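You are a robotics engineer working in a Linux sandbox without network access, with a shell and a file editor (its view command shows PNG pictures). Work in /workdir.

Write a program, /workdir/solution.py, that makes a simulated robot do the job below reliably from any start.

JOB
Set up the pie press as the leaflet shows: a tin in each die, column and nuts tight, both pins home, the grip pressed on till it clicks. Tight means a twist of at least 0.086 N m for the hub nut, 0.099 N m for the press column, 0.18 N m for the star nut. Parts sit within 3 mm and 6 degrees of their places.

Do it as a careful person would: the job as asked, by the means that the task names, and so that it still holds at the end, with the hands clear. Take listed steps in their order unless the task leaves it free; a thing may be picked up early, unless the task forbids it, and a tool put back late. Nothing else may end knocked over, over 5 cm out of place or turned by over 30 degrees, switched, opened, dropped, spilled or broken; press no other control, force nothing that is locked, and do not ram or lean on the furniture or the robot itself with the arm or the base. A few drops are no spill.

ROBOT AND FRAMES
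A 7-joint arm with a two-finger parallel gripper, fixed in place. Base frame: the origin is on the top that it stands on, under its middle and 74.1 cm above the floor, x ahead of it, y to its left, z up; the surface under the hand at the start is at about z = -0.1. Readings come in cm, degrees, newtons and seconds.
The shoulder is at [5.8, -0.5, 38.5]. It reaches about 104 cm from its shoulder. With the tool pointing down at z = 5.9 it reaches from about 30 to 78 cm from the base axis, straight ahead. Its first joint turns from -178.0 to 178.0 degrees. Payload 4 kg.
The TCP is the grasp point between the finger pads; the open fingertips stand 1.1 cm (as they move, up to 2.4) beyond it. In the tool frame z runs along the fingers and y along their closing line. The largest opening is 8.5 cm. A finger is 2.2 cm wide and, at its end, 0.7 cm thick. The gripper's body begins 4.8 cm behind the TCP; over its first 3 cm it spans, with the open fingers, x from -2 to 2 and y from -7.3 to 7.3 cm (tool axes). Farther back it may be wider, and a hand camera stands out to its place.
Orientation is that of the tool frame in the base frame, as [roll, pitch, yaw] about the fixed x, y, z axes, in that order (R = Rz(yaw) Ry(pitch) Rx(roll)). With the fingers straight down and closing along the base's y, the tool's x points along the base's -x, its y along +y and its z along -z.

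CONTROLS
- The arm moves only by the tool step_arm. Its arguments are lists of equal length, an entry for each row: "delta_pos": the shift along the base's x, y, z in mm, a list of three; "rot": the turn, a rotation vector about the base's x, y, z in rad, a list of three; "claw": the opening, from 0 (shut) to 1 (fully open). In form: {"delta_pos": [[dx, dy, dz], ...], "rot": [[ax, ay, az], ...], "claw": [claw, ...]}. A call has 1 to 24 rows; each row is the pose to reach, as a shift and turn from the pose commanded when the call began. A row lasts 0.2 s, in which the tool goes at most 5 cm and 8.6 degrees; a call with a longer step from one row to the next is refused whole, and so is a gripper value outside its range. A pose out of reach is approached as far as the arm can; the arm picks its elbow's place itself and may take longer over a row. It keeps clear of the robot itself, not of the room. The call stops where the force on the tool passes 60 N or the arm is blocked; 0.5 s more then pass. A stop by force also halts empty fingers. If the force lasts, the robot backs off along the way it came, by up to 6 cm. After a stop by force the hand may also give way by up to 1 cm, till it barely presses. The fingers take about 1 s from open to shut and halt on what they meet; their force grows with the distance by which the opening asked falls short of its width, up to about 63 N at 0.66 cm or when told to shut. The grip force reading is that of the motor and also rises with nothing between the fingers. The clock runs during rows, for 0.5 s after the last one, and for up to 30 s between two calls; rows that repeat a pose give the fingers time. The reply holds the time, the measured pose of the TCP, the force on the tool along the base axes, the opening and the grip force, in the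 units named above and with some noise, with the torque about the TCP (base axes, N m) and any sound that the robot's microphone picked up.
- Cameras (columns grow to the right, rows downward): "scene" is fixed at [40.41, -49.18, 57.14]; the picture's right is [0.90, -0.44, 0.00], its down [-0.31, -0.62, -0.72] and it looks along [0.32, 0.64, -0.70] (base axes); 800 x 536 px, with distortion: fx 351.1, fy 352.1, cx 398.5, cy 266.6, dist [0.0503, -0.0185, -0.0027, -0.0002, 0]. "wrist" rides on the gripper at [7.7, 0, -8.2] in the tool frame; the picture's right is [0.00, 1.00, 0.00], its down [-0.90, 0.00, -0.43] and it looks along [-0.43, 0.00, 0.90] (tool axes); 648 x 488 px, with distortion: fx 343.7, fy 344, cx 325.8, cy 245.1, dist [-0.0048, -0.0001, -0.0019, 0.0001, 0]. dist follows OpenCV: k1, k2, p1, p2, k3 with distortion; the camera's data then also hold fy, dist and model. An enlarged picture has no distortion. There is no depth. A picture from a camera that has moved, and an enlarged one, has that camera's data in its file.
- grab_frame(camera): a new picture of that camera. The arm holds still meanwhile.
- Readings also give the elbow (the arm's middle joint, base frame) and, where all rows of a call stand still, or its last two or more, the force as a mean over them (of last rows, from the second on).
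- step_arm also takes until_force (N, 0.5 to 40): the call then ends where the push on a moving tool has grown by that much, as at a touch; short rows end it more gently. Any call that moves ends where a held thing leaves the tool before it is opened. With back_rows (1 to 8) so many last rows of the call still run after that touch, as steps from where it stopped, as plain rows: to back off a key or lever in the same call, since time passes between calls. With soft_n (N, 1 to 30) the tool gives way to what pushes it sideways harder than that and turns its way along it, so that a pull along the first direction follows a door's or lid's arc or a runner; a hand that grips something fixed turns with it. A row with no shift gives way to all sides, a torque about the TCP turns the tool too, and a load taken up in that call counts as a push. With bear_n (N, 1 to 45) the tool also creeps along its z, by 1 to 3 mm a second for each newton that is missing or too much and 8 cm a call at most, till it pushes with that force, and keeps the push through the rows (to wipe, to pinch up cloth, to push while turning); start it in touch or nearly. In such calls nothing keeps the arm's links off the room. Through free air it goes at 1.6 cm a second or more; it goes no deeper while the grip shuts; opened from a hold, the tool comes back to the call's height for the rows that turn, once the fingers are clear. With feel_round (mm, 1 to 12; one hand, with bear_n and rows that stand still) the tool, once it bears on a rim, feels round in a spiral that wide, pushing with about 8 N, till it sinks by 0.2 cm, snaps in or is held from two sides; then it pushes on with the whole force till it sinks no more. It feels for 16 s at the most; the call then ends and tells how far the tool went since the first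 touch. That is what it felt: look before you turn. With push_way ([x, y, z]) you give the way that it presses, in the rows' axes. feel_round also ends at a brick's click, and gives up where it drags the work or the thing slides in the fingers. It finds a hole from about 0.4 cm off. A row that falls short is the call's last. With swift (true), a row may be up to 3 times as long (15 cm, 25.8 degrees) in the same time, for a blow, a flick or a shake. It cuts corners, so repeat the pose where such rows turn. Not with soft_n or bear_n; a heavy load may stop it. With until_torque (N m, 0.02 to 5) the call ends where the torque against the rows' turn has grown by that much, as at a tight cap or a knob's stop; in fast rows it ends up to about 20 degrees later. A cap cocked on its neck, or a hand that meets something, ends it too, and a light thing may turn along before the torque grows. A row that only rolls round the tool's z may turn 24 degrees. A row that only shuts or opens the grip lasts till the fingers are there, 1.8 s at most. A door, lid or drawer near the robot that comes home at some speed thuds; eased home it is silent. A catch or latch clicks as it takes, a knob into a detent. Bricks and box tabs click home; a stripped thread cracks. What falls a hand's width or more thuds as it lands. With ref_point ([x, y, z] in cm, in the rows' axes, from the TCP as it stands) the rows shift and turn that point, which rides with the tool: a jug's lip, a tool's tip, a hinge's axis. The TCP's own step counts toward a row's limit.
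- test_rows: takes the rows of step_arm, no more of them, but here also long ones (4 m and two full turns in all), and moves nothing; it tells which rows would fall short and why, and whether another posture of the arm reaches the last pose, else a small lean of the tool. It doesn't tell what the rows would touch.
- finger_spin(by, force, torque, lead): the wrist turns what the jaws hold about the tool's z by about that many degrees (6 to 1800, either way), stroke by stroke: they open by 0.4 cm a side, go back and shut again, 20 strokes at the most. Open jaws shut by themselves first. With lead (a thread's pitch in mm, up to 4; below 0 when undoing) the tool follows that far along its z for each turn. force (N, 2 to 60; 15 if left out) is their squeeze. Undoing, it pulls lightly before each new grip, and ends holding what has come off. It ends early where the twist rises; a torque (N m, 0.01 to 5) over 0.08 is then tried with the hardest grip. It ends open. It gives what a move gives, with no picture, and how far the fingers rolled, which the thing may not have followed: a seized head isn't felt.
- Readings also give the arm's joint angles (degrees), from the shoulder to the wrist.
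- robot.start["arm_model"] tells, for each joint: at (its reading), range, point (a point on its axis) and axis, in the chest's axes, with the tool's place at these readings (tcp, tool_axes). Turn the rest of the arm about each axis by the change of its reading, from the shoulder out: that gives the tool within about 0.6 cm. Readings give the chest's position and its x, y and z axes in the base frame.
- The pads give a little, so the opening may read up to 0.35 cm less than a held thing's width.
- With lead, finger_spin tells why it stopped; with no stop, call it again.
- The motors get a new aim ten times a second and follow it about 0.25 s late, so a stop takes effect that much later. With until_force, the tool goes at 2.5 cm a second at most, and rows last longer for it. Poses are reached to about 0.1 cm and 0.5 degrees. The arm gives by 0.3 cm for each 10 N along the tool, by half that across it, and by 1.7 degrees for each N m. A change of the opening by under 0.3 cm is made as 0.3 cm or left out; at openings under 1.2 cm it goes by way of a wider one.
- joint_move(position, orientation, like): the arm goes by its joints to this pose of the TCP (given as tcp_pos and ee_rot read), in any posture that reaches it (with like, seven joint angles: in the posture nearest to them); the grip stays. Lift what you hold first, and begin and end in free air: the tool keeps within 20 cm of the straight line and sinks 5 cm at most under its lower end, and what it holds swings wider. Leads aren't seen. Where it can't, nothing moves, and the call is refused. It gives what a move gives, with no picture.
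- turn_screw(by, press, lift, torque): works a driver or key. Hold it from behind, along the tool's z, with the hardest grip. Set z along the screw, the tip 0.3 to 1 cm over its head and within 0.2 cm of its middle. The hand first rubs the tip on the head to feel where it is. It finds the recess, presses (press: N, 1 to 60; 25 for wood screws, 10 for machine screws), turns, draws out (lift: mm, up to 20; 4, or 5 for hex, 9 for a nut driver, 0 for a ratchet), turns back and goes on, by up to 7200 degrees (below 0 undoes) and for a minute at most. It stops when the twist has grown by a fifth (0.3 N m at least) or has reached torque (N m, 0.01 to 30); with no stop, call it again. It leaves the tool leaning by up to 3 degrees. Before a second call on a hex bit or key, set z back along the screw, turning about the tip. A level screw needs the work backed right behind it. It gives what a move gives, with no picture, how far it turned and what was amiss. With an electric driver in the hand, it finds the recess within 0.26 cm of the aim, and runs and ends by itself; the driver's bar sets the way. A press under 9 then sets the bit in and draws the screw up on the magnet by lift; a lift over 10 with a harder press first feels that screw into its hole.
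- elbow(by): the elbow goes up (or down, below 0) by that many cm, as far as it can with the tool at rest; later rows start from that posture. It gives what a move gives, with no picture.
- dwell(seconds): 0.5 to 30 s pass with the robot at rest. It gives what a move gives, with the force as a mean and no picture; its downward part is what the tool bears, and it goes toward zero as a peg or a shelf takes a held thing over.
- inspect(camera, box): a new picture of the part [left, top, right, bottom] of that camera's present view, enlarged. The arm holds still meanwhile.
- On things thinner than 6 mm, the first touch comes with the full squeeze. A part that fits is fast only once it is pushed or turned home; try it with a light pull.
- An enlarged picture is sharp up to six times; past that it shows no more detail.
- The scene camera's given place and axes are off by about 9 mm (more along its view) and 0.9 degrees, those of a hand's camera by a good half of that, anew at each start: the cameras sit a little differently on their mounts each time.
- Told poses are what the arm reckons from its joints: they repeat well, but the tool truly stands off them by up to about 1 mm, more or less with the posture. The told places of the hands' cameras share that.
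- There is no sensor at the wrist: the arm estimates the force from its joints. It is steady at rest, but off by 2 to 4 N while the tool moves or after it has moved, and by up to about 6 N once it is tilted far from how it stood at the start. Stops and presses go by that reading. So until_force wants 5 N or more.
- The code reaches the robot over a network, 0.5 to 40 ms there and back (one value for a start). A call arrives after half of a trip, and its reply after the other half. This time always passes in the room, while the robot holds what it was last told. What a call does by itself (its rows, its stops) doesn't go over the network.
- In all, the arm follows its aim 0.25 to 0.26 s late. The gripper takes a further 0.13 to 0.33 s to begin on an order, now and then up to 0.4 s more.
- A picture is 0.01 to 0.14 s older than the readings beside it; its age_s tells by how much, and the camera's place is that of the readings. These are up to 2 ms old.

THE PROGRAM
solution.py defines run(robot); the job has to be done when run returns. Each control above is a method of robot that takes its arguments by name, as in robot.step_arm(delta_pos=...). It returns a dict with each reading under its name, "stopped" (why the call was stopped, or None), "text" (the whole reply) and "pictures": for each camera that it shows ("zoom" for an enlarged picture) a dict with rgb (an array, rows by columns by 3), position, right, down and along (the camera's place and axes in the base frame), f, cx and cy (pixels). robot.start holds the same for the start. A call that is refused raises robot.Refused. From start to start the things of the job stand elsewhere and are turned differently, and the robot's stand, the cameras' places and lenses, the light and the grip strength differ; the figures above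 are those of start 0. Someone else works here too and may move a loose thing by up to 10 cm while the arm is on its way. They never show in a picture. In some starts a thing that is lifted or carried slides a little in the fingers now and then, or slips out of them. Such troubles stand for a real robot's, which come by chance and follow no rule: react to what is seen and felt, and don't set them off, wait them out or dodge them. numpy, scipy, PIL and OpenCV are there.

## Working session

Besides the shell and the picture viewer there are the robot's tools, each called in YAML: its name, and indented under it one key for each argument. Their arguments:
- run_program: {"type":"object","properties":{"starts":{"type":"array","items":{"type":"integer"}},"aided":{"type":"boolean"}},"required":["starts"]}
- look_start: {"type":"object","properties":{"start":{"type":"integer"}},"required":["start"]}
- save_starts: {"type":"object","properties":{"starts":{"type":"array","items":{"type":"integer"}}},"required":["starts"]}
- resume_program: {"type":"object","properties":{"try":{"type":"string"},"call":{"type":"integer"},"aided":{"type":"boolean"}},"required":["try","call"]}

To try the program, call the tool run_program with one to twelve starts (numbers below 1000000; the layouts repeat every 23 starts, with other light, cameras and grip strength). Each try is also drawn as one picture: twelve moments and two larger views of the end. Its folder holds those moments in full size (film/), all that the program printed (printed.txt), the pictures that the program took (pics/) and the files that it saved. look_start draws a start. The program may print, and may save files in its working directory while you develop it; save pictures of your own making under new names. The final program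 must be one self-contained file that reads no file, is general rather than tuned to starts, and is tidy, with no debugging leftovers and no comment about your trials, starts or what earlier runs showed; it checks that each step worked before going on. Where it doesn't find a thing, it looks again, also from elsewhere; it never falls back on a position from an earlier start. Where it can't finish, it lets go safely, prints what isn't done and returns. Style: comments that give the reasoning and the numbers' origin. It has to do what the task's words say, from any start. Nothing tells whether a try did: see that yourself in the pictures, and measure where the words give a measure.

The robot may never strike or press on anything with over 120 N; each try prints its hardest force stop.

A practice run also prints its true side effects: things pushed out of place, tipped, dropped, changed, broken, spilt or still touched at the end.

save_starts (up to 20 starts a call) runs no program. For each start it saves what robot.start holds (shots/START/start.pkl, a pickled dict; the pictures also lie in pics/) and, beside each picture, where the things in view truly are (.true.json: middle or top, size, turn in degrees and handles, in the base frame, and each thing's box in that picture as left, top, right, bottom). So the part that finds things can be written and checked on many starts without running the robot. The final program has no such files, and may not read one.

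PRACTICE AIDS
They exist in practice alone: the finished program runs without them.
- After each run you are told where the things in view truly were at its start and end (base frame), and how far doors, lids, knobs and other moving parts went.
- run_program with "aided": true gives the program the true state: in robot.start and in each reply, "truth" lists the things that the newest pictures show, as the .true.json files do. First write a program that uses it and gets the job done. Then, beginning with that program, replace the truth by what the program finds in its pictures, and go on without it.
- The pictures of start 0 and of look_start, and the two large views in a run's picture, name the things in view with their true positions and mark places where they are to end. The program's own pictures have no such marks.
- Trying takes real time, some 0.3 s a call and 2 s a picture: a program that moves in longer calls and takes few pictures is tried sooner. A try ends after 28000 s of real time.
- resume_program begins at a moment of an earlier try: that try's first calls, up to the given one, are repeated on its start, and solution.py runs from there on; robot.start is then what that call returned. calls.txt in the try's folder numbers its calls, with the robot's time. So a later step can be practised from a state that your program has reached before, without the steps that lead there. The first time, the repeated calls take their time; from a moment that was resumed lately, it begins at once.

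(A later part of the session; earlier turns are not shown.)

```bash
cd /workdir && cat src/40_vision.py src/50_arm.py
```

```text
# ---------------------------------------------------------------------------
# Seeing. A part is found by laying the edges of its model over a picture.
# Edges, unlike colours, survive changes of light and the mirror finish of the
# metal parts.
# ---------------------------------------------------------------------------

DIRECTIONS = 12         # edge directions told apart in a coarse search
MODEL_ERROR = 0.012     # how far a modelled edge may lie from the real one


class View:
    """An enlarged, and hence undistorted, picture with the pose of its camera."""

    def __init__(self, picture, mount, hand):
        self.image = np.asarray(picture["rgb"], np.float32)
        self.f = picture["f"]
        self.centre = vec(picture["cx"], picture["cy"]) - 0.5
        self.size = vec(*self.image.shape[1::-1])
        self.told = camera_pose(picture)
        self.pose = self.told @ mount
        self.hand = hand
        self.smooth = cv2.GaussianBlur(self.image, (0, 0), 1.0)
        # Most pixels lie on no edge, so the median step between neighbours is the grain.
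        self.grain = max(0.5, float(np.median(np.linalg.norm(np.diff(self.smooth[::3], axis=1), axis=2))))
        self.maps = {}

    def pixels(self, in_camera):
        return self.centre + self.f * in_camera[..., :2] / np.maximum(in_camera[..., 2:], 0.1)

    def scale_at(self, point):
        """Pixels per cm at a point."""
        return self.f / max(apply(inv(self.pose), point)[2], 5.0)

    def outline(self, shape, pose, others, spacing, camera=None):
        """The shape's edge points that show in this picture, about `spacing` pixels apart: their
        places in the shape's frame, their normals in the picture and their weights."""
        camera = self.pose if camera is None else camera
        gap = spacing / self.scale_at(place(pose))
        points, tangents = all_edges(shape, apply(inv(pose), place(camera)), gap)
        seen = inv(camera) @ pose
        pixels = self.pixels(apply(seen, points))
        along = self.pixels(apply(seen, points + 0.1 * gap * tangents)) - pixels
        length = np.linalg.norm(along, axis=1) + 1e-9
        keep = np.flatnonzero(((pixels > 4) & (pixels < self.size - 5)).all(1))
        keep = keep[~hidden_by([(shape, pose), self.hand] + others, apply(pose, points[keep]), place(camera))]
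        normals = np.c_[along[keep, 1], -along[keep, 0]] / length[keep, None]
        weights = np.minimum(1.0, 10 * length[keep] / spacing)
        # Only a rod's short ends show where it lies along its length, so rare directions count more.
        balanced = weights / ((normals @ normals.T) ** 8 @ weights + 4) ** 0.7
        return points[keep], normals, balanced * weights.sum() / max(balanced.sum(), 1e-9)

    def edges_across(self, pixels, normals, reach):
        """Offsets and strengths (0 to 1) of the picture's edges along each normal."""
        steps = np.arange(-reach - 1.5, reach + 2)
        tangents = np.c_[-normals[:, 1], normals[:, 0]]
        colour = 0
        for aside in (-2.5, 0, 2.5):
            at = np.float32((pixels + aside * tangents)[:, None] + steps[:, None] * normals[:, None])
            colour = colour + cv2.remap(self.smooth, at[..., 0], at[..., 1], cv2.INTER_LINEAR,
                                        borderMode=cv2.BORDER_REPLICATE) / 3
        slope = np.linalg.norm(np.diff(colour, axis=1), axis=2)
        before, here, after = slope[:, :-2], slope[:, 1:-1], slope[:, 2:]
        peak = (here > before) & (here >= after)
        offset = np.arange(-reach, reach + 1) + peak * 0.5 * (before - after) / np.minimum(
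            before - 2 * here + after, -1e-6)
        clear = np.maximum(here - 1.4 * self.grain, 0) * peak
        return offset, clear / (clear + 2 * self.grain)

    def direction_maps(self, shrink):
        """For each direction, how clearly an edge with that normal runs at or next to each pixel
        of the picture made `shrink` times smaller."""
        if shrink not in self.maps:
            small = cv2.resize(self.image, None, fx=1 / shrink, fy=1 / shrink, interpolation=cv2.INTER_AREA)
            small = np.log(cv2.GaussianBlur(small, (0, 0), 0.6 if shrink > 1 else 1.0) + 25)
            gx, gy = (cv2.Scharr(small, cv2.CV_32F, i, 1 - i) / 32 for i in (1, 0))
            cos2, sin2 = (gx * gx - gy * gy).sum(2), (2 * gx * gy).sum(2)
            power = np.hypot(cos2, sin2) + 1e-9
            strength = power / (power + 0.06 ** 2)      # the wood's grain stays below 6 % a pixel
            maps = []
            for angle in np.arange(DIRECTIONS) * 2 * np.pi / DIRECTIONS:
                agree = np.maximum((cos2 * np.cos(angle) + sin2 * np.sin(angle)) / power, 0) ** 3
                near = cv2.dilate(np.float32(strength * agree), np.ones((3, 3), np.uint8))
                maps.append(cv2.GaussianBlur(near, (0, 0), 0.7))
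            self.maps[shrink] = np.array(maps)
        return self.maps[shrink]

    def scan(self, shape, pose, others, shifts, step):
        """How well the shape's edges match the picture at each of the shifts, `step` cm apart."""
        shrink = int(np.clip(round(step * self.scale_at(place(pose)) / 2.2), 1, 12))
        points, normals, weights = self.outline(shape, pose, others, 3.5 * shrink)
        if len(points) < 8:
            return np.zeros(len(shifts))
        maps = self.direction_maps(shrink)
        direction = np.rint(np.arctan2(normals[:, 1], normals[:, 0]) * DIRECTIONS / np.pi).astype(int) % DIRECTIONS
        seen = apply(inv(self.pose) @ pose, points) + (shifts @ self.pose[:3, :3])[:, None]
        col, row = np.moveaxis(np.floor((self.pixels(seen) + 0.5) / shrink).astype(int), -1, 0)
        inside = (col >= 0) & (col < maps.shape[2]) & (row >= 0) & (row < maps.shape[1])
        return (maps[direction, row * inside, col * inside] * inside) @ weights / (weights.sum() + 2)

    def match(self, shape, pose, others):
        """The share of the shape's visible edges that the picture confirms, to about 0.3 mm."""
        points, normals, weights = self.outline(shape, pose, others, 6)
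        if len(points) < 12:
            return 0.0
        slack = max(1.1, 0.022 * self.scale_at(place(pose)))
        offset, strength = self.edges_across(self.pixels(apply(inv(self.pose) @ pose, points)), normals,
                                             int(3 * slack) + 1)
        hit = (np.minimum(1, 1.5 * strength) * np.exp(-0.5 * (offset / slack) ** 2)).max(1)
        return float(hit @ weights / (weights.sum() + 3))


def camera_pose(picture):
    pose = shift(picture["position"])
    axes = np.c_[picture["right"], picture["down"], picture["along"]]
    pose[:3, :3] = Rotation.from_matrix(axes).as_matrix()
    return pose


def fit_edges(terms, start, spread, windows):
    """Adjusts parameters till model edges lie on picture edges.

    A term is (view, shape, bodies that may hide it, function from the parameters to the poses
    of camera and shape). `spread` says how far each parameter is expected to lie from zero; with
    a spread of zero it is left alone. Each round accepts edges within one of the `windows` (cm).
    """
    values, spread = np.array(start, float), np.array(spread, float)
    free = np.flatnonzero(spread)
    for window in windows:
        outlines = []
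        for view, shape, others, poses in terms:
            camera, pose = poses(values)
            points, normals, weights = view.outline(shape, pose, others, 7, camera)
            if len(points) > 5:
                outlines.append((view, poses, points, normals, weights, view.scale_at(place(pose))))
        for _ in range(3):
            normal_matrix, pull = np.diag(spread[free] ** -2.0), -values[free] / spread[free] ** 2
            for view, poses, points, normals, weights, scale in outlines:
                trials = [values] + [values + 1e-4 * np.eye(len(values))[i] for i in free]
                pixels, *moved = [view.pixels(apply(inv(camera) @ pose, points))
                                  for camera, pose in map(poses, trials)]
                slopes = ((np.array(moved) - pixels) * normals).sum(2).T / 1e-4
                width = max(1.2, window * scale)
                offset, strength = view.edges_across(pixels, normals, int(2.5 * width) + 1)
                merit = strength * np.exp(-0.5 * (offset / width) ** 2)
                error = offset[np.arange(len(points)), merit.argmax(1)]
                # Neighbouring points share their errors, so a shape counts as 40 measurements at most.
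                weight = (merit.max(1) * weights * 40 / max(weights.sum(), 200)
                          / max(0.4, MODEL_ERROR * scale) ** 2)
                normal_matrix = normal_matrix + slopes.T @ (slopes * weight[:, None])
                pull = pull + slopes.T @ (weight * error)
            values[free] += np.linalg.solve(normal_matrix, pull)
    return values


def nudged(pose, frame, values):
    """The pose after a shift and a turn (six values) along and about the axes of a frame."""
    return frame @ shift(values[:3]) @ turn(values[3:6]) @ inv(frame) @ pose


def grid(reach, step):
    """Points `step` apart that fill a box with the half sizes `reach`."""
    axes = [np.arange(-int(r / step + 0.5), int(r / step + 0.5) + 1) * step for r in reach]
    return np.stack(np.meshgrid(*axes, indexing="ij"), -1).reshape(-1, len(reach))


def best_apart(scores, points, count, apart):
    """Indices of the best scores whose points lie at least `apart` from each other."""
    scores, chosen = np.array(scores, float), []
    while len(chosen) < count and scores.max() > 0:
        chosen.append(int(scores.argmax()))
        scores[np.linalg.norm(points - points[chosen[-1]], axis=1) < apart] = 0
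    return chosen


# How far a thing may be off the pose where it is looked for: a coarse search covers shifts up to
# `reach`, `step` apart, and the `turns`; `spread` is for the fine fit, as in fit_edges.
Leeway = namedtuple("Leeway", "spread reach step turns", defaults=[[(0, 0, 0)]])


def locate(view, shape, pose, others, frame, leeway):
    """Finds a shape near a pose, with the leeway given in the frame's axes: a coarse search, then
    fine fits from the pose itself and the three best places. Returns the best and its match."""
    spread, reach, step, turns = leeway
    shifts = grid(reach, step)
    starts = np.vstack([np.c_[shifts, np.tile(t, (len(shifts), 1))] for t in turns])
    scores = np.concatenate([view.scan(shape, nudged(pose, frame, np.r_[0, 0, 0, t]), others,
                                       shifts @ frame[:3, :3].T, step) for t in turns])
    term = (view, shape, others, lambda values: (view.pose, nudged(pose, frame, values)))
    best = pose, 0.0
    for start in [np.zeros(6), *starts[best_apart(scores, starts * np.repeat([1, 0.05], 3), 3, 1.7 * step)]]:
        found = nudged(pose, frame, fit_edges([term], start, spread, (0.6 * step, 0.3 * step, 0.02)))
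        quality = view.match(shape, found, others)
        if quality > best[1]:
            best = found, quality
    return best


def plate_candidates(view):
    """Rough poses of the press frame. The picture is laid flat onto the plate's height; the plate
    is the 19 x 24 cm patch that is less orange than the board on each of its sides."""
    cell, height = 0.5, 2.8     # table at about -0.5, board 1.5 and plate 1.8 high
    xs, ys = np.meshgrid(np.arange(10, 115, cell), np.arange(-80, 80, cell))
    seen = apply(inv(view.pose), np.dstack([xs, ys, np.full(xs.shape, height)]))
    at = np.float32(np.where(seen[..., 2:] > 5, view.pixels(seen), -9))
    flat = cv2.remap(view.smooth, at[..., 0], at[..., 1], cv2.INTER_LINEAR)
    orange = np.clip((2 * flat[..., 0] - flat[..., 1] - flat[..., 2]) / (flat.sum(2) + 60), -0.25, 0.3)
    offsets = grid((18, 18), cell)[:, ::-1]
    side = int(np.sqrt(len(offsets)))
    best = 0.0, None
    for yaw in range(0, 180, 4):
        x, y = (offsets @ turn(yaw * Z)[:2, :2]).T
        masks = [(abs(x) < 9.5) & (abs(y) < 12)]
        masks += [(abs(x - s * 11) < 1.5) & (abs(y) < 12) for s in (-1, 1)]
        masks += [(abs(y - s * 13) < 1.0) & (abs(x) < 9.5) for s in (-1, 1)]
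        inner, *around = [cv2.filter2D(orange, -1, np.float32(m / m.sum()).reshape(side, side)) for m in masks]
        contrast = (np.mean(around, 0) + np.min(around, 0)) / 2 - inner
        index = np.unravel_index(contrast.argmax(), contrast.shape)
        if contrast[index] > best[0]:
            best = contrast[index], shift(xs[index], ys[index], height) @ turn(yaw * Z)
    if best[0] < 0.12:
        return []
    return [best[1] @ turn(half * Z) @ shift(-2.5 * Y) for half in (0, 180)]


# ---------------------------------------------------------------------------
# The arm and its camera.
# ---------------------------------------------------------------------------

DOWN = np.diag([-1.0, 1.0, -1.0, 1.0])      # fingers down, camera on the side of the robot
SHOULDER = vec(6.0, 0.0, 38.5)
UPPER_ARM, FOREARM, HAND_LENGTH = 42.1, 31.4, 31.0      # from the joint places in the arm's model


class Trouble(Exception):
    """A step did not go as planned."""


def tool_pose(point, yaw, lean=0.0):
    """Fingers down with the camera looking toward the heading `yaw`, then leant toward it."""
    return shift(point) @ turn(yaw * Z) @ turn(-lean * Y) @ DOWN


# A pose high over the work, and joint angles for it that leave each joint room both ways and
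# put the elbow a little to the left, away from the leaflet's stand.
REST = tool_pose((55, 5, 37), -90)
REST_JOINTS = [27, 30, 36, 78, -18, 77, 99]


def bearing(point):
    return heading(point[:2] - SHOULDER[:2])


def lean_and_twist(pose):
    """Splits a tool attitude into a lean from the vertical and a twist about it. The twist is what
    joint 7 reads with the elbow up, so going evenly between two twists stays within its range."""
    lean = swing(-Z, pose[:3, 2])
    return lean, wrap(heading((turn(-lean) @ pose)[:3, 0]) - bearing(place(pose)))


def between(start, goal, pace, turn_pace):
    """Evenly spaced poses from one pose (left out) to another."""
    (lean0, twist0), (lean1, twist1) = lean_and_twist(start), lean_and_twist(goal)
    yaw0, yaw1 = twist0 + bearing(place(start)) + 180, twist1 + bearing(place(goal)) + 180
    way = place(goal) - place(start)
    count = int(max(norm(way) / pace, (norm(lean1 - lean0) + abs(yaw1 - yaw0)) / turn_pace)) + 1
    return [shift(place(start) + s * way) @ turn(lean0 + s * (lean1 - lean0))
            @ turn((yaw0 + s * (yaw1 - yaw0)) * Z) @ DOWN for s in np.arange(1, count + 1) / count]


def shoulder_to_wrist(pose):
    return place(pose) - HAND_LENGTH * pose[:3, 2] - SHOULDER


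def reach_margin(pose):
    """How comfortably the arm reaches a tool pose with its elbow up, roughly in cm to spare."""
    to_wrist = shoulder_to_wrist(pose)
    span = norm(to_wrist)
    # The elbow bends by 2 to 145 degrees, which puts the wrist 24.3 to 73.5 cm from the shoulder.
    margin = min(span - 24.6, 73.4 - span, norm(to_wrist[:2]) - 16)
    if margin < 0:
        return margin
    dip = np.degrees(np.arccos((span ** 2 + FOREARM ** 2 - UPPER_ARM ** 2) / (2 * span * FOREARM)))
    forearm = turn(dip * unit(np.cross(Z, to_wrist)))[:3, :3] @ to_wrist
    bend, twist = norm(swing(forearm, pose[:3, 2])), abs(lean_and_twist(pose)[1])
    return min(margin, (110 - bend) / 4, (165 - twist) / 8)     # joints 6 and 7 end at 117 and 175


def shoulder_load(pose, mass):
    """The share of the shoulder's strength that it takes to lift `mass` kg at a far tool pose. The
    arm acts as 2 kg at the elbow, 2 at the wrist and 1 at the tool, and stalls at 333 kg cm."""
    return (2 * UPPER_ARM + 2 * norm(shoulder_to_wrist(pose)[:2])
            + (1 + mass) * norm((place(pose) - SHOULDER)[:2])) / 333


class Arm:
    """Moves the tool to absolute poses and keeps the latest readings. Rows count from the pose last
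    commanded, which the robot does not tell; `aim` is this program's reckoning of it."""

    def __init__(self, robot):
        self.robot, self.sounds = robot, ""
        self.read(robot.start)
        self.aim, self.samples = self.pose, 1
        self.claw = min(1.0, self.width / FULL_OPENING)

    def read(self, reply):
        self.reply = reply
        self.pose = shift(reply["tcp_pos"])
        self.pose[:3, :3] = Rotation.from_euler("xyz", reply["ee_rot"], degrees=True).as_matrix()
        self.width = reply["width"]
        self.sounds += str(reply.get("heard") or "")

    def call(self, control, **arguments):
        """Runs a control that leaves the tool at a pose of its own choosing."""
        try:
            self.read(getattr(self.robot, control)(**arguments))
        except self.robot.Refused as refusal:
            raise Trouble(f"{control} was refused ({refusal})") from refusal
        self.aim, self.samples = self.pose, 1
        return self.reply

    def follow(self, poses, **options):
        """Goes through the poses, a row each. Returns why it stopped, or None."""
        for first in range(0, len(poses), 24):
            rows = poses[first:first + 24]
            self.read(self.robot.step_arm(
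                delta_pos=[(10 * (place(row) - place(self.aim))).tolist() for row in rows],
                rot=[np.radians(turn_between(self.aim, row)).tolist() for row in rows],
                claw=[self.claw] * len(rows), **options))
            self.aim = rows[-1]
            # After a stop, or short of a pose out of reach, the robot goes on from where it stands.
            if self.reply["stopped"] or "out of reach" in self.reply["text"]:
                self.aim, self.samples = self.pose, 0
                return self.reply["stopped"] or "out of reach"
        return None

    def move(self, *goals, pace=4.0, **options):
        """Goes through the goals in straight lines, `pace` cm a row."""
        poses, start = [], self.aim
        for goal in goals:
            poses += between(start, goal, pace, min(7.0, 2 * pace))
            start = goal
        return self.follow(poses, **options)

    def slide(self, offset, **options):
        return self.move(shift(offset) @ self.aim, **options)

    def glide(self, *goals, pace=4.0):
        """A move that comes to rest in free air, which takes three more rows. There the tool lands
        within 1 mm of the commanded pose, so the mean of such landings corrects the reckoning."""
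        stopped = self.move(*goals, *[goals[-1]] * 3, pace=pace)
        miss, twist = place(self.pose) - place(self.aim), turn_between(self.aim, self.pose)
        self.samples = min(self.samples + 1, 6) if norm(miss) < 0.16 and norm(twist) < 0.7 else 1
        self.aim = shift(miss / self.samples) @ turn_about(place(self.aim), twist / self.samples) @ self.aim
        return stopped

    def open_to(self, opening):
        self.claw = float(np.clip(opening / FULL_OPENING, 0, 1))
        self.follow([self.aim])

    def take_posture(self, pose, joints):
        """Goes straight up to a pose's height, then by the joints to that pose, with angles near those given."""
        self.slide(max(0, pose[2, 3] - self.aim[2, 3]) * Z)
        angles = Rotation.from_matrix(pose[:3, :3]).as_euler("xyz", degrees=True)
        self.call("joint_move", position=place(pose).tolist(), orientation=angles.tolist(),
                  like=[float(angle) for angle in joints])

    def rest(self):
        """Rows let elbow and wrist drift toward their stops; this brings them back."""
        self.take_posture(REST, REST_JOINTS)

    def swing_elbow_out(self):
        """With the elbow out to the side, the joint along the upper arm bears part of a far load.
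        The joints take it to the left, away from the leaflet's stand, well above the work."""
        pose = self.aim
        joints = [bearing(place(pose)) + 30, 75, 65, 80, 30, -50, lean_and_twist(pose)[1] - 85]
        self.take_posture(shift(18 * Z) @ pose, joints)
        self.glide(pose)
        self.call("elbow", by=SHOULDER[2] - self.reply["elbow"][2])
        self.glide(pose)


class Eye:
    """The hand camera. `mount` is how it truly sits against its told pose."""

    def __init__(self, robot, arm):
        self.robot, self.arm = robot, arm
        self.lens = robot.start["pictures"]["wrist"]
        self.on_tool = inv(arm.pose) @ camera_pose(self.lens)
        self.mount = np.eye(4)

    def picture(self, camera, box=None):
        rows, columns = self.robot.start["pictures"][camera]["rgb"].shape[:2]
        box = np.clip([0, 0, columns, rows] if box is None else box, 0, [columns, rows] * 2)
        picture = self.robot.inspect(camera=camera, box=[float(edge) for edge in box])["pictures"]["zoom"]
        return View(picture, self.mount if camera == "wrist" else np.eye(4),
                    (hand_shape(self.arm.width), self.arm.pose))

    def look_at(self, points, margin):
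        """An enlarged picture that holds the points with `margin` cm around them."""
        seen = apply(inv(self.arm.pose @ self.on_tool @ self.mount), points)
        scale = self.lens["f"] / np.maximum(seen[:, 2:], 3.0)
        pixels = vec(self.lens["cx"], self.lens["cy"]) + seen[:, :2] * scale
        size = vec(*self.lens["rgb"].shape[1::-1])
        low = np.clip((pixels - margin * scale).min(0), 0, size)
        high = np.clip((pixels + margin * scale).max(0), 0, size)
        half = size / 2 * max(1 / 6, *((high - low) / size))       # sharp up to six times
        middle = np.clip((low + high) / 2, half, size - half)
        return self.picture("wrist", np.r_[middle - half, middle + half])

    def viewpoint(self, target, distance, yaw, lean):
        """The tool pose that has the target a little above the picture's middle, clear of the fingers."""
        attitude = tool_pose((0, 0, 0), yaw, lean)
        return shift(target - apply(attitude @ self.on_tool, distance * unit((0, -0.2, 1)))) @ attitude
```

```bash
cd /workdir && cat src/60_plan.py src/65_room.py
```

```text
# ---------------------------------------------------------------------------
# Parts, and ways to hold them.
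# ---------------------------------------------------------------------------

TAKING_GAP, LEAVING_GAP = 1.2, 0.6      # how much wider than a part the fingers open
NEARLY = 0.25       # a part this near its place is there; the job allows 0.3


class Hold:
    """A way to pinch a part: the fingers close across `width` round `point` and their tips pass it
    by `bite`. At a lean of 0 they point along the part's -z and close along its y, or along its z
    if `endwise`; `spins` turn all that about the part's z."""

    def __init__(self, point, width, bite, leans=range(0, 181, 15), spins=range(0, 360, 10), endwise=False):
        self.point, self.width, self.bite, self.spins = vec(*point), width, bite, np.array(spins)
        self.stances = [turn(roll * X) @ turn(-lean * Y) @ DOWN @ shift((bite - fingertip(width)) * Z)
                        for lean in sorted({wrap(sign * lean) for lean in leans for sign in (-1, 1)}, key=abs)
                        for roll in ((90, -90) if endwise else (0,))]

    def tools(self, stance):
        """The tool's poses in the part's frame, one for each spin."""
        return [shift(self.point) @ turn(spin * Z) @ stance for spin in self.spins]


class Body:
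    """Something with a shape and a pose in the base frame."""

    def __init__(self, name, shape, pose):
        self.name, self.shape, self.pose = name, shape, pose
        self.cloud = surface_of(shape)
        self.box = Block(self.cloud.min(0), self.cloud.max(0))
        self.radius = np.linalg.norm(self.cloud - self.middle(np.eye(4)), axis=1).max()

    def points(self, pose=None):
        return apply(self.pose if pose is None else pose, self.cloud)

    def middle(self, pose=None):
        return apply(self.pose if pose is None else pose, (self.box.low + self.box.high) / 2)


class Part(Body):
    """A loose part, with its holds from the best to the worst. It rests on a flat top with one of
    its directions `ups` pointing up, and looks the same after a turn of `repeat` about its z (0: any
    turn). The fingers are asked to close `squeeze` under its width; 1 cm gives their full force."""

    def __init__(self, name, shape, pose, ups, holds, repeat=0, squeeze=1.0, mass=0.1):
        super().__init__(name, shape, pose)
        self.ups = [unit(up) for up in ups]
        self.holds, self.repeat, self.squeeze, self.mass = holds, repeat, squeeze, mass
        self.lost_at = None     # where it was last, for as long as it is missing
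        self.seat = None        # where it belongs, once its turn has come

    def sits_at(self, pose):
        return norm(self.middle() - self.middle(pose)) < NEARLY and norm(swing(pose[:3, 2], self.pose[:3, 2])) < 5

    def centred(self, attitude):
        return shift(-self.middle(attitude)) @ attitude

    def resting(self, step):
        """Its attitudes on a flat top, `step` degrees apart, as poses with its middle at the origin."""
        return [self.centred(turn(yaw * Z) @ turn(swing(up + 1e-9 * X, Z))) for up in self.ups
                for yaw in np.arange(0, 360 if abs(up[2]) < 1 else self.repeat or 1, step)]

    def leaning(self, step):
        """Likewise, the attitudes that it may take with one side up on something, by up to 40 degrees."""
        attitudes = [turn(yaw * Z) @ turn(-tilt * Y) @ turn(spin * Z)
                     for tilt in np.arange(step, 180, step) for spin in np.arange(0, self.repeat or 1, step)
                     for yaw in np.arange(0, 360, step / np.sin(np.radians(tilt)))]
        return [self.centred(attitude) for attitude in attitudes
                if (self.ups @ attitude[2, :3]).max() > np.cos(np.radians(40))]


def lay_out(press):
    """The parts where the board presents them, and the fixed things. A part's place on the board
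    only says where to look first: each is found in a picture before it is touched. Its first hold
    is the one for that place; the others are for when it has fallen over."""
    def at(x, y, z=0.0):
        return press @ shift(x, y, BOARD + z)

    steep, across_x, across_y, lobes = range(0, 75, 5), (90, 270), (0, 180), range(0, 360, 60)
    parts = [
        Part("column", COLUMN, at(16, 11.5), [Z, (1, 0, -0.05)],
             [Hold(11.6 * Z, 2.19, 1.7, [0]), Hold(7.5 * Z, 2.19, 0.5), Hold(4 * Z, 2.19, 0.7)], mass=0.4),
        Part("sleeve", SLEEVE, at(23.5, 11.5), [Z, X],
             [Hold(5.6 * Z, 3.15, 0.5, [0]), Hold(4 * Z, 3.15, 0.8), Hold(3.1 * Z, 6.2, 1.2, [0], endwise=True)]),
        Part("washer", WASHER, at(-17, 4, 0.8), [Z],
             [Hold(0.15 * Z, 4.0, 0.7, [0]), Hold(0.15 * Z, 4.0, 0.1, [0, 15, 30, 45, 60])], squeeze=0.5),
        Part("turntable", TURNTABLE, at(-32.5, 5.5, 0.8), [Z], [Hold(2.7 * Z, 2.96, 0.85, steep)],
             repeat=90, mass=0.6),
        Part("hub nut", HUB_NUT, at(-17, 11.5), [Z, X, -Z],
             [Hold(1.2 * Z, 2.95, 0.9, [0, 10]), Hold(1.2 * Z, 2.95, 0.4), Hold(1.2 * Z, 2.95, -0.15)]),
        Part("index pin", INDEX_PIN, at(13.5, -12.5, 0.2), [X],
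             [Hold(3.4 * Z, 1.6, 0.75), Hold(3.5 * Z, 1.6, 0.2), Hold(3.25 * Z, 1.6, -0.05, [45]),
              Hold(2.1 * Z, 4.2, 0.6, [0], endwise=True)]),
        Part("punch", PUNCH, at(39, 4), [Z, (1, 0, -0.225)],
             [Hold(8 * Z, 1.2, 1.5, [0, 10, 20]), Hold(5 * Z, 1.2, 0.6), Hold(8 * Z, 1.2, 0.4),
              Hold(2.4 * Z, 4.25, 0.8)]),
        Part("head", HEAD, at(31, 11), [Z, (1, 0.06, 0), (-1, 0.06, 0), (0, 0.73, -0.68), (0, 0.13, -1)],
             [Hold((0, -3.1, 4.4), 2.18, 1.4, [0, 10, 20, 30], across_x), Hold((0, -3.2, 2.5), 2.18, 0, spins=across_x),
              Hold((0, -1.25, 4.4), 6.09, 0.6, spins=across_y), Hold(3.2 * Z, 3.58, 0.8, spins=across_x)], repeat=360),
        Part("lever", LEVER, at(15.5, 4.5, 1.5), [Z, X, -X, -Y],
             [Hold(-2.6 * Y, 0.99, 0.5, [0], across_x), Hold(-3.2 * Y, 0.99, -0.25, spins=across_x),
              Hold(-3.2 * Y, 1.4, 0.35, spins=[0], endwise=True), Hold(-3.2 * Y, 1.4, -0.55, spins=[0], endwise=True)],
             repeat=360),
        Part("star nut", STAR_NUT, at(39, 11.5), [Z, Y, -Z],
             [Hold(1.2 * Z, 3.3, 0.85, [0, 5, 10, 15], lobes), Hold(1.2 * Z, 3.3, 0.4, spins=lobes),
              Hold(1.2 * Z, 3.6, 0.4, spins=range(30, 360, 60))], repeat=60),
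        Part("pivot pin", PIVOT_PIN, at(26.8, -5.5, 1.6) @ Z_TO_X, [X],
             [Hold(4.9 * Z, 1.6, 0.7, [90]), Hold(4.1 * Z, 1.6, 0.35), Hold(2.5 * Z, 5.0, 0.6, [0], endwise=True)]),
        Part("grip", GRIP, at(22.57, 4.2, 1.76) @ Z_TO_FRONT, [(1, 0, 0.028)],
             [Hold(4.4 * Z, 2.3, 1.05, [90]), Hold(4.4 * Z, 2.3, 0.5), Hold(7.5 * Z, 2.55, 0.6),
              Hold(1.3 * Z, 2.1, 0.6)])]
    for k, spot in enumerate([(-16, -4.5), (-21, -12.5), (-30, -12.5), (-39, -12.5)], 1):
        parts.append(Part(f"die {k}", DIE, at(*spot), [Z, X, -Z],
                          [Hold(2.15 * Z, 5.75, 0.6, steep), Hold(1.75 * Z, 5.75, 0.7),
                           Hold(1.35 * Z, 2.69, 0, [0], endwise=True)], mass=0.15))
    for k, spot in enumerate([(21, -13), (30, -13), (39, -13), (39, -4.5)], 1):
        # The thin tins are squeezed less; by how they are turned, the fingers halt at 4.85 to 5.1 cm.
        parts.append(Part(f"tin {k}", TIN, at(*spot), [Z, (1, 0, -0.1), -Z],
                          [Hold(2.1 * Z, 5.1, 1.0, [0]), Hold(2.1 * Z, 5.1, 0.45), Hold(2.1 * Z, 5.1, -1.05, [135])],
                          squeeze=0.58))

    def peg(radius, height):
        return Lathe([(0, 0), (radius, 0), (radius, height), (0, height)])

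    stand = Lathe([(0, 0), (1.3, 0), (1.3, 0.8), (0.55, 0.8), (0.45, 1.8), (0, 1.8)])
    rests = [("washer's stand", at(-17, 4), stand), ("turntable's stand", at(-32.5, 5.5), stand),
             ("column's peg", at(16, 11.5), peg(0.42, 0.8)), ("sleeve's peg", at(23.5, 11.5), peg(1.0, 0.8)),
             ("hub nut's peg", at(-17, 11.5), peg(0.32, 0.8)), ("star nut's peg", at(39, 11.5), peg(0.32, 0.8)),
             ("index pin's holder", at(13.5, -12.5), peg(0.9, 2.52)),
             ("lever's rest", at(15.5, 1.9), Block((-0.45, -2.85, 0), (0.45, 2.85, 0.78))),
             ("grip's front rest", at(22.57, 3.0), Block((-1.5, -0.3, 0), (1.5, 0.3, 1.8))),
             ("grip's rear rest", at(22.57, -3.3), Block((-1.7, -0.3, 0), (1.7, 0.3, 1.8))),
             ("pivot pin's front rest", at(27.9, -5.5), Block((-0.3, -0.7, 0), (0.3, 0.7, 1.5))),
             ("pivot pin's rear rest", at(31.0, -5.5), Block((-0.55, -0.45, 0), (0.55, 0.45, 0.77)))]
    fixed = [Body("plate", PLATE, press), Body("spindle", SPINDLE, press), Body("stud", STUD, press)]
    fixed += [Body(name, [solid], pose) for name, pose, solid in rests]
    return {body.name: body for body in parts + fixed}


# ---------------------------------------------------------------------------
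# Room for the hand and for the parts.
# ---------------------------------------------------------------------------

def box_distances(points, low, high):
    """The distances from points to boxes; below zero inside."""
    outside = np.maximum(low - points, points - high)
    return np.linalg.norm(np.maximum(outside, 0), axis=-1) + np.minimum(outside.max(-1), 0)


def limits(boxes):
    """The low and the high corners of boxes, as one array."""
    return np.float32([[box.low for box in boxes], [box.high for box in boxes]])


@cache
def hand_limits(*openings):
    return limits([box for opening in openings for box in hand_shape(opening)])


# Taking a part with `tool` (a pose in its frame) and leaving it at the pose `end`.
Transfer = namedtuple("Transfer", "cost hold tool end", defaults=[np.inf, None, None, None])
BOX_CORNERS = np.array(list(np.ndindex(2, 2, 2)), np.float32)
CELL, CELLS = 0.5, 520      # the map of heights reaches 130 cm each way from the robot


class Room:
    """Tells where the hand and a part can go among the bodies."""

    def __init__(self, board, bodies):
        self.board = board
        self.clouds = [np.float32(body.points()) for body in bodies]
        # The leaflet's stand leans away from the board's rear edge; this slope covers it.
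        slope = [(x, 19 + 0.5 * z, z - 3) for x in range(-40, 26, 2) for z in range(0, 32, 2)]
        self.clouds.append(np.float32(apply(board, slope)))
        self.middles = np.array([(c.min(0) + c.max(0)) / 2 for c in self.clouds])
        self.radii = np.array([np.linalg.norm(c - m, axis=1).max() for c, m in zip(self.clouds, self.middles)])
        self.known_costs = {}

    def gaps(self, pose, boxes, enough):
        """Gaps from each box at the pose to board and table (first row) and to each body nearer than `enough`."""
        low, high = boxes[:, :, None]
        corners = apply(inv(self.board) @ pose, low + BOX_CORNERS * (high - low))
        rows = [np.minimum(box_distances(corners, BOARD_LOW, BOARD_HIGH), corners[..., 2] - BOARD_LOW[2]).min(1)]
        back = np.float32(inv(pose))
        nears = box_distances(apply(back, self.middles), low, high) < self.radii + enough
        for cloud, near in zip(self.clouds, nears.T):
            if near.any():
                points = cloud @ back[:3, :3].T + back[:3, 3]
                points = points[((points > low[near].min(0) - enough) & (points < high[near].max(0) + enough)).all(1)]
                rows.append(np.full(len(near), float(enough)))
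                rows[-1][near] = box_distances(points, low[near], high[near]).min(1, initial=enough)
        return np.array(rows)

    def cost(self, tool, openings, mass=0.0):
        """What speaks against working at this tool pose; infinite if it can't be. One point stands
        for 12 degrees of lean, and the other terms are weighed against that."""
        if tool[2, 2] > -0.24:      # leant by over 76 degrees, the wrist would lie on the table
            return np.inf
        margin = min(reach_margin(tool), reach_margin(tool @ shift(-3 * Z)))
        if margin < 0:
            return np.inf
        lean, twist = lean_and_twist(tool)
        cost = (norm(lean) / 12 + abs(twist - 30) / 150 + 3 * max(0, 1 - margin / 3) ** 2
                + 100 * max(0, shoulder_load(tool, mass) - 0.94))
        boxes = hand_limits(*openings)
        # The fingers' boxes are exact and have to come close; the rest of the hand is known less well.
        finger = boxes[0, :, 2] > -4
        least, ample = np.where(finger, 0.02, 0.15), np.where(finger, 0.7, 2.0)
        for back in (0, 1.2, 3):
            gaps = self.gaps(tool @ shift(-back * Z), boxes, 2.0)
            if (gaps < least).any():
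                return np.inf
            tight = np.maximum(0, 1 - gaps / ample) ** 2
            cost += 2 * (tight[:, finger].max(1).sum() + tight[:, ~finger].max(1).sum())
        return cost

    def costs(self, part, pose, hold, stance, gap):
        """The costs of all spins of a hold on a part at a pose, with the fingers opening by `gap`."""
        key = pose.tobytes(), hold, stance.tobytes(), gap
        if key not in self.known_costs:
            low, high = hand_limits(hold.width + 0.8)[:, :, None]
            costs = []
            for tool in hold.tools(stance):
                cost = self.cost(pose @ tool, (hold.width, hold.width + gap), part.mass)
                fits = cost < np.inf and box_distances(part.points(inv(tool)), low, high).min() > 0.1
                costs.append(cost if fits else np.inf)
            self.known_costs[key] = np.array(costs)
        return self.known_costs[key]

    def transfer(self, part, start, end):
        """The best way to take a part at one pose and leave it at another, turned as its shape allows."""
        best = Transfer()
        for rank, hold in enumerate(part.holds):
            change = hold.spins - hold.spins[:, None]
            extra = 4 * rank + abs(wrap(change)) / 400 + np.where(change % (part.repeat or 1), np.inf, 0)
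            for stance in hold.stances:
                take = self.costs(part, start, hold, stance, TAKING_GAP)
                if take.min() < best.cost:
                    total = take[:, None] + self.costs(part, end, hold, stance, LEAVING_GAP) + extra
                    i, j = np.unravel_index(total.argmin(), total.shape)
                    if total[i, j] < best.cost:
                        best = Transfer(total[i, j], hold, hold.tools(stance)[i], end @ turn(change[i, j] * Z))
            if best.hold:
                break
        return best

    def detour(self, part, goal):
        """The first of several transfers that take a part to a goal by way of free spots."""
        ends, stops = [(goal, 0.0)], self.free_poses(part)
        for _ in range(3):      # backward from the goal, one more stop each time
            ends = [(stop, min(self.transfer(part, stop, end).cost + rest for end, rest in ends)) for stop in stops]
            ends = [(stop, rest) for stop, rest in ends if rest < np.inf]
            firsts = [(self.transfer(part, part.pose, stop), rest) for stop, rest in ends]
            first = min(firsts, key=lambda pair: pair[0].cost + pair[1], default=[Transfer()])[0]
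            if first.hold or not ends:
                break
        return first

    @cached_property
    def relief(self):
        """The height of table, board and bodies over a grid of cells."""
        heights = np.full((CELLS, CELLS), self.board[2, 3] + BOARD_LOW[2], np.float32)
        points = np.vstack(self.clouds[:-1] + [apply(self.board, Block(BOARD_LOW, BOARD_HIGH).surface(CELL))])
        np.maximum.at(heights, self.cells(points), points[:, 2])
        return cv2.morphologyEx(heights, cv2.MORPH_CLOSE, np.ones((3, 3)))

    @staticmethod
    def cells(points):
        return tuple(np.clip(points[..., axis] / CELL + CELLS / 2, 0, CELLS - 1).astype(int) for axis in (0, 1))

    def settled(self, points, shifts):
        """The shifts, each with the height at which the points come to rest on what is beneath."""
        points = points[np.argsort(points[:, 2])]
        lowest = points[np.unique(np.ravel_multi_index(self.cells(points), (CELLS, CELLS)), return_index=True)[1]]
        return np.c_[shifts[:, :2], (self.relief[self.cells(lowest + shifts[:, None])] - lowest[:, 2]).max(1)]

    def free_poses(self, part):
        """For each way that a part can rest, the roomiest flat spot in easy reach, on board or plate."""
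        flat = cv2.morphologyEx(self.relief, cv2.MORPH_GRADIENT, np.ones((3, 3))) < 0.05
        spare = CELL * cv2.distanceTransform(np.uint8(flat), cv2.DIST_L2, 5)
        spots = apply(self.board, grid((39, 12, 0), 1.5))
        ease = -abs(np.linalg.norm((spots - SHOULDER)[:, :2], axis=1) - 55) / 12
        poses = []
        for attitude in part.resting(45):
            points = part.points(attitude)
            room = spare[self.cells(points[::3] + spots[:, None])].min(1)
            best = (np.minimum(room, 4) + ease - 9 * (room < 0.5)).argmax()
            if room[best] >= 0.5:
                poses.append(shift(self.settled(points, spots[[best]])[0]) @ attitude)
        return poses

    def route(self, start, goal, load, pace):
        """Poses on a way between two tool poses that rises no higher, and no sooner, than it takes
        to leave 2 cm all round: a part that slips out should not fall far. The load lists what
        moves along, as pairs of a pose in the tool frame and boxes."""
        def line(a, b):
            return between(a, b, pace, 6.9)

        if norm((place(goal) - place(start))[:2]) < 4:
            gap = min(self.least_gap(pose, load, 1.1) for pose in (start, goal)) - 0.1
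            if all(self.least_gap(pose, load, 1.1) >= gap for pose in line(start, goal)):
                return [goal]
        midway = bearing((place(start) + place(goal)) / 2)
        easy = tool_pose(apply(turn(midway * Z), (55, 0, goal[2, 3])) + SHOULDER * X, midway - 150)
        for way in ([start] + line(start, goal), [start] + line(start, easy) + line(easy, goal)):
            heights = vec(*[self.clear_height(pose, load) for pose in way])
            # One climb and one descent, each a pose away from the obstacle.
            heights = np.max([heights, np.r_[heights[1:], 0], np.r_[0, heights[:-1]]], axis=0)
            heights = np.minimum(np.maximum.accumulate(heights), np.maximum.accumulate(heights[::-1])[::-1])
            poses = [shift((height - pose[2, 3]) * Z) @ pose for pose, height in zip(way, heights)]
            if min(map(reach_margin, poses)) > min(0, reach_margin(start), reach_margin(goal)) - 0.5:
                return poses + [goal]
        raise Trouble("there is no clear way for the hand")

    def least_gap(self, tool, load, enough):
        return min(enough, *(self.gaps(tool @ offset, boxes, enough).min() for offset, boxes in load))

    def clear_height(self, tool, load):
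        while (gap := self.least_gap(tool, load, 2.0)) < 2.0:
            tool = shift(max(0.5, 2.0 - gap) * Z) @ tool
        return tool[2, 3]
```

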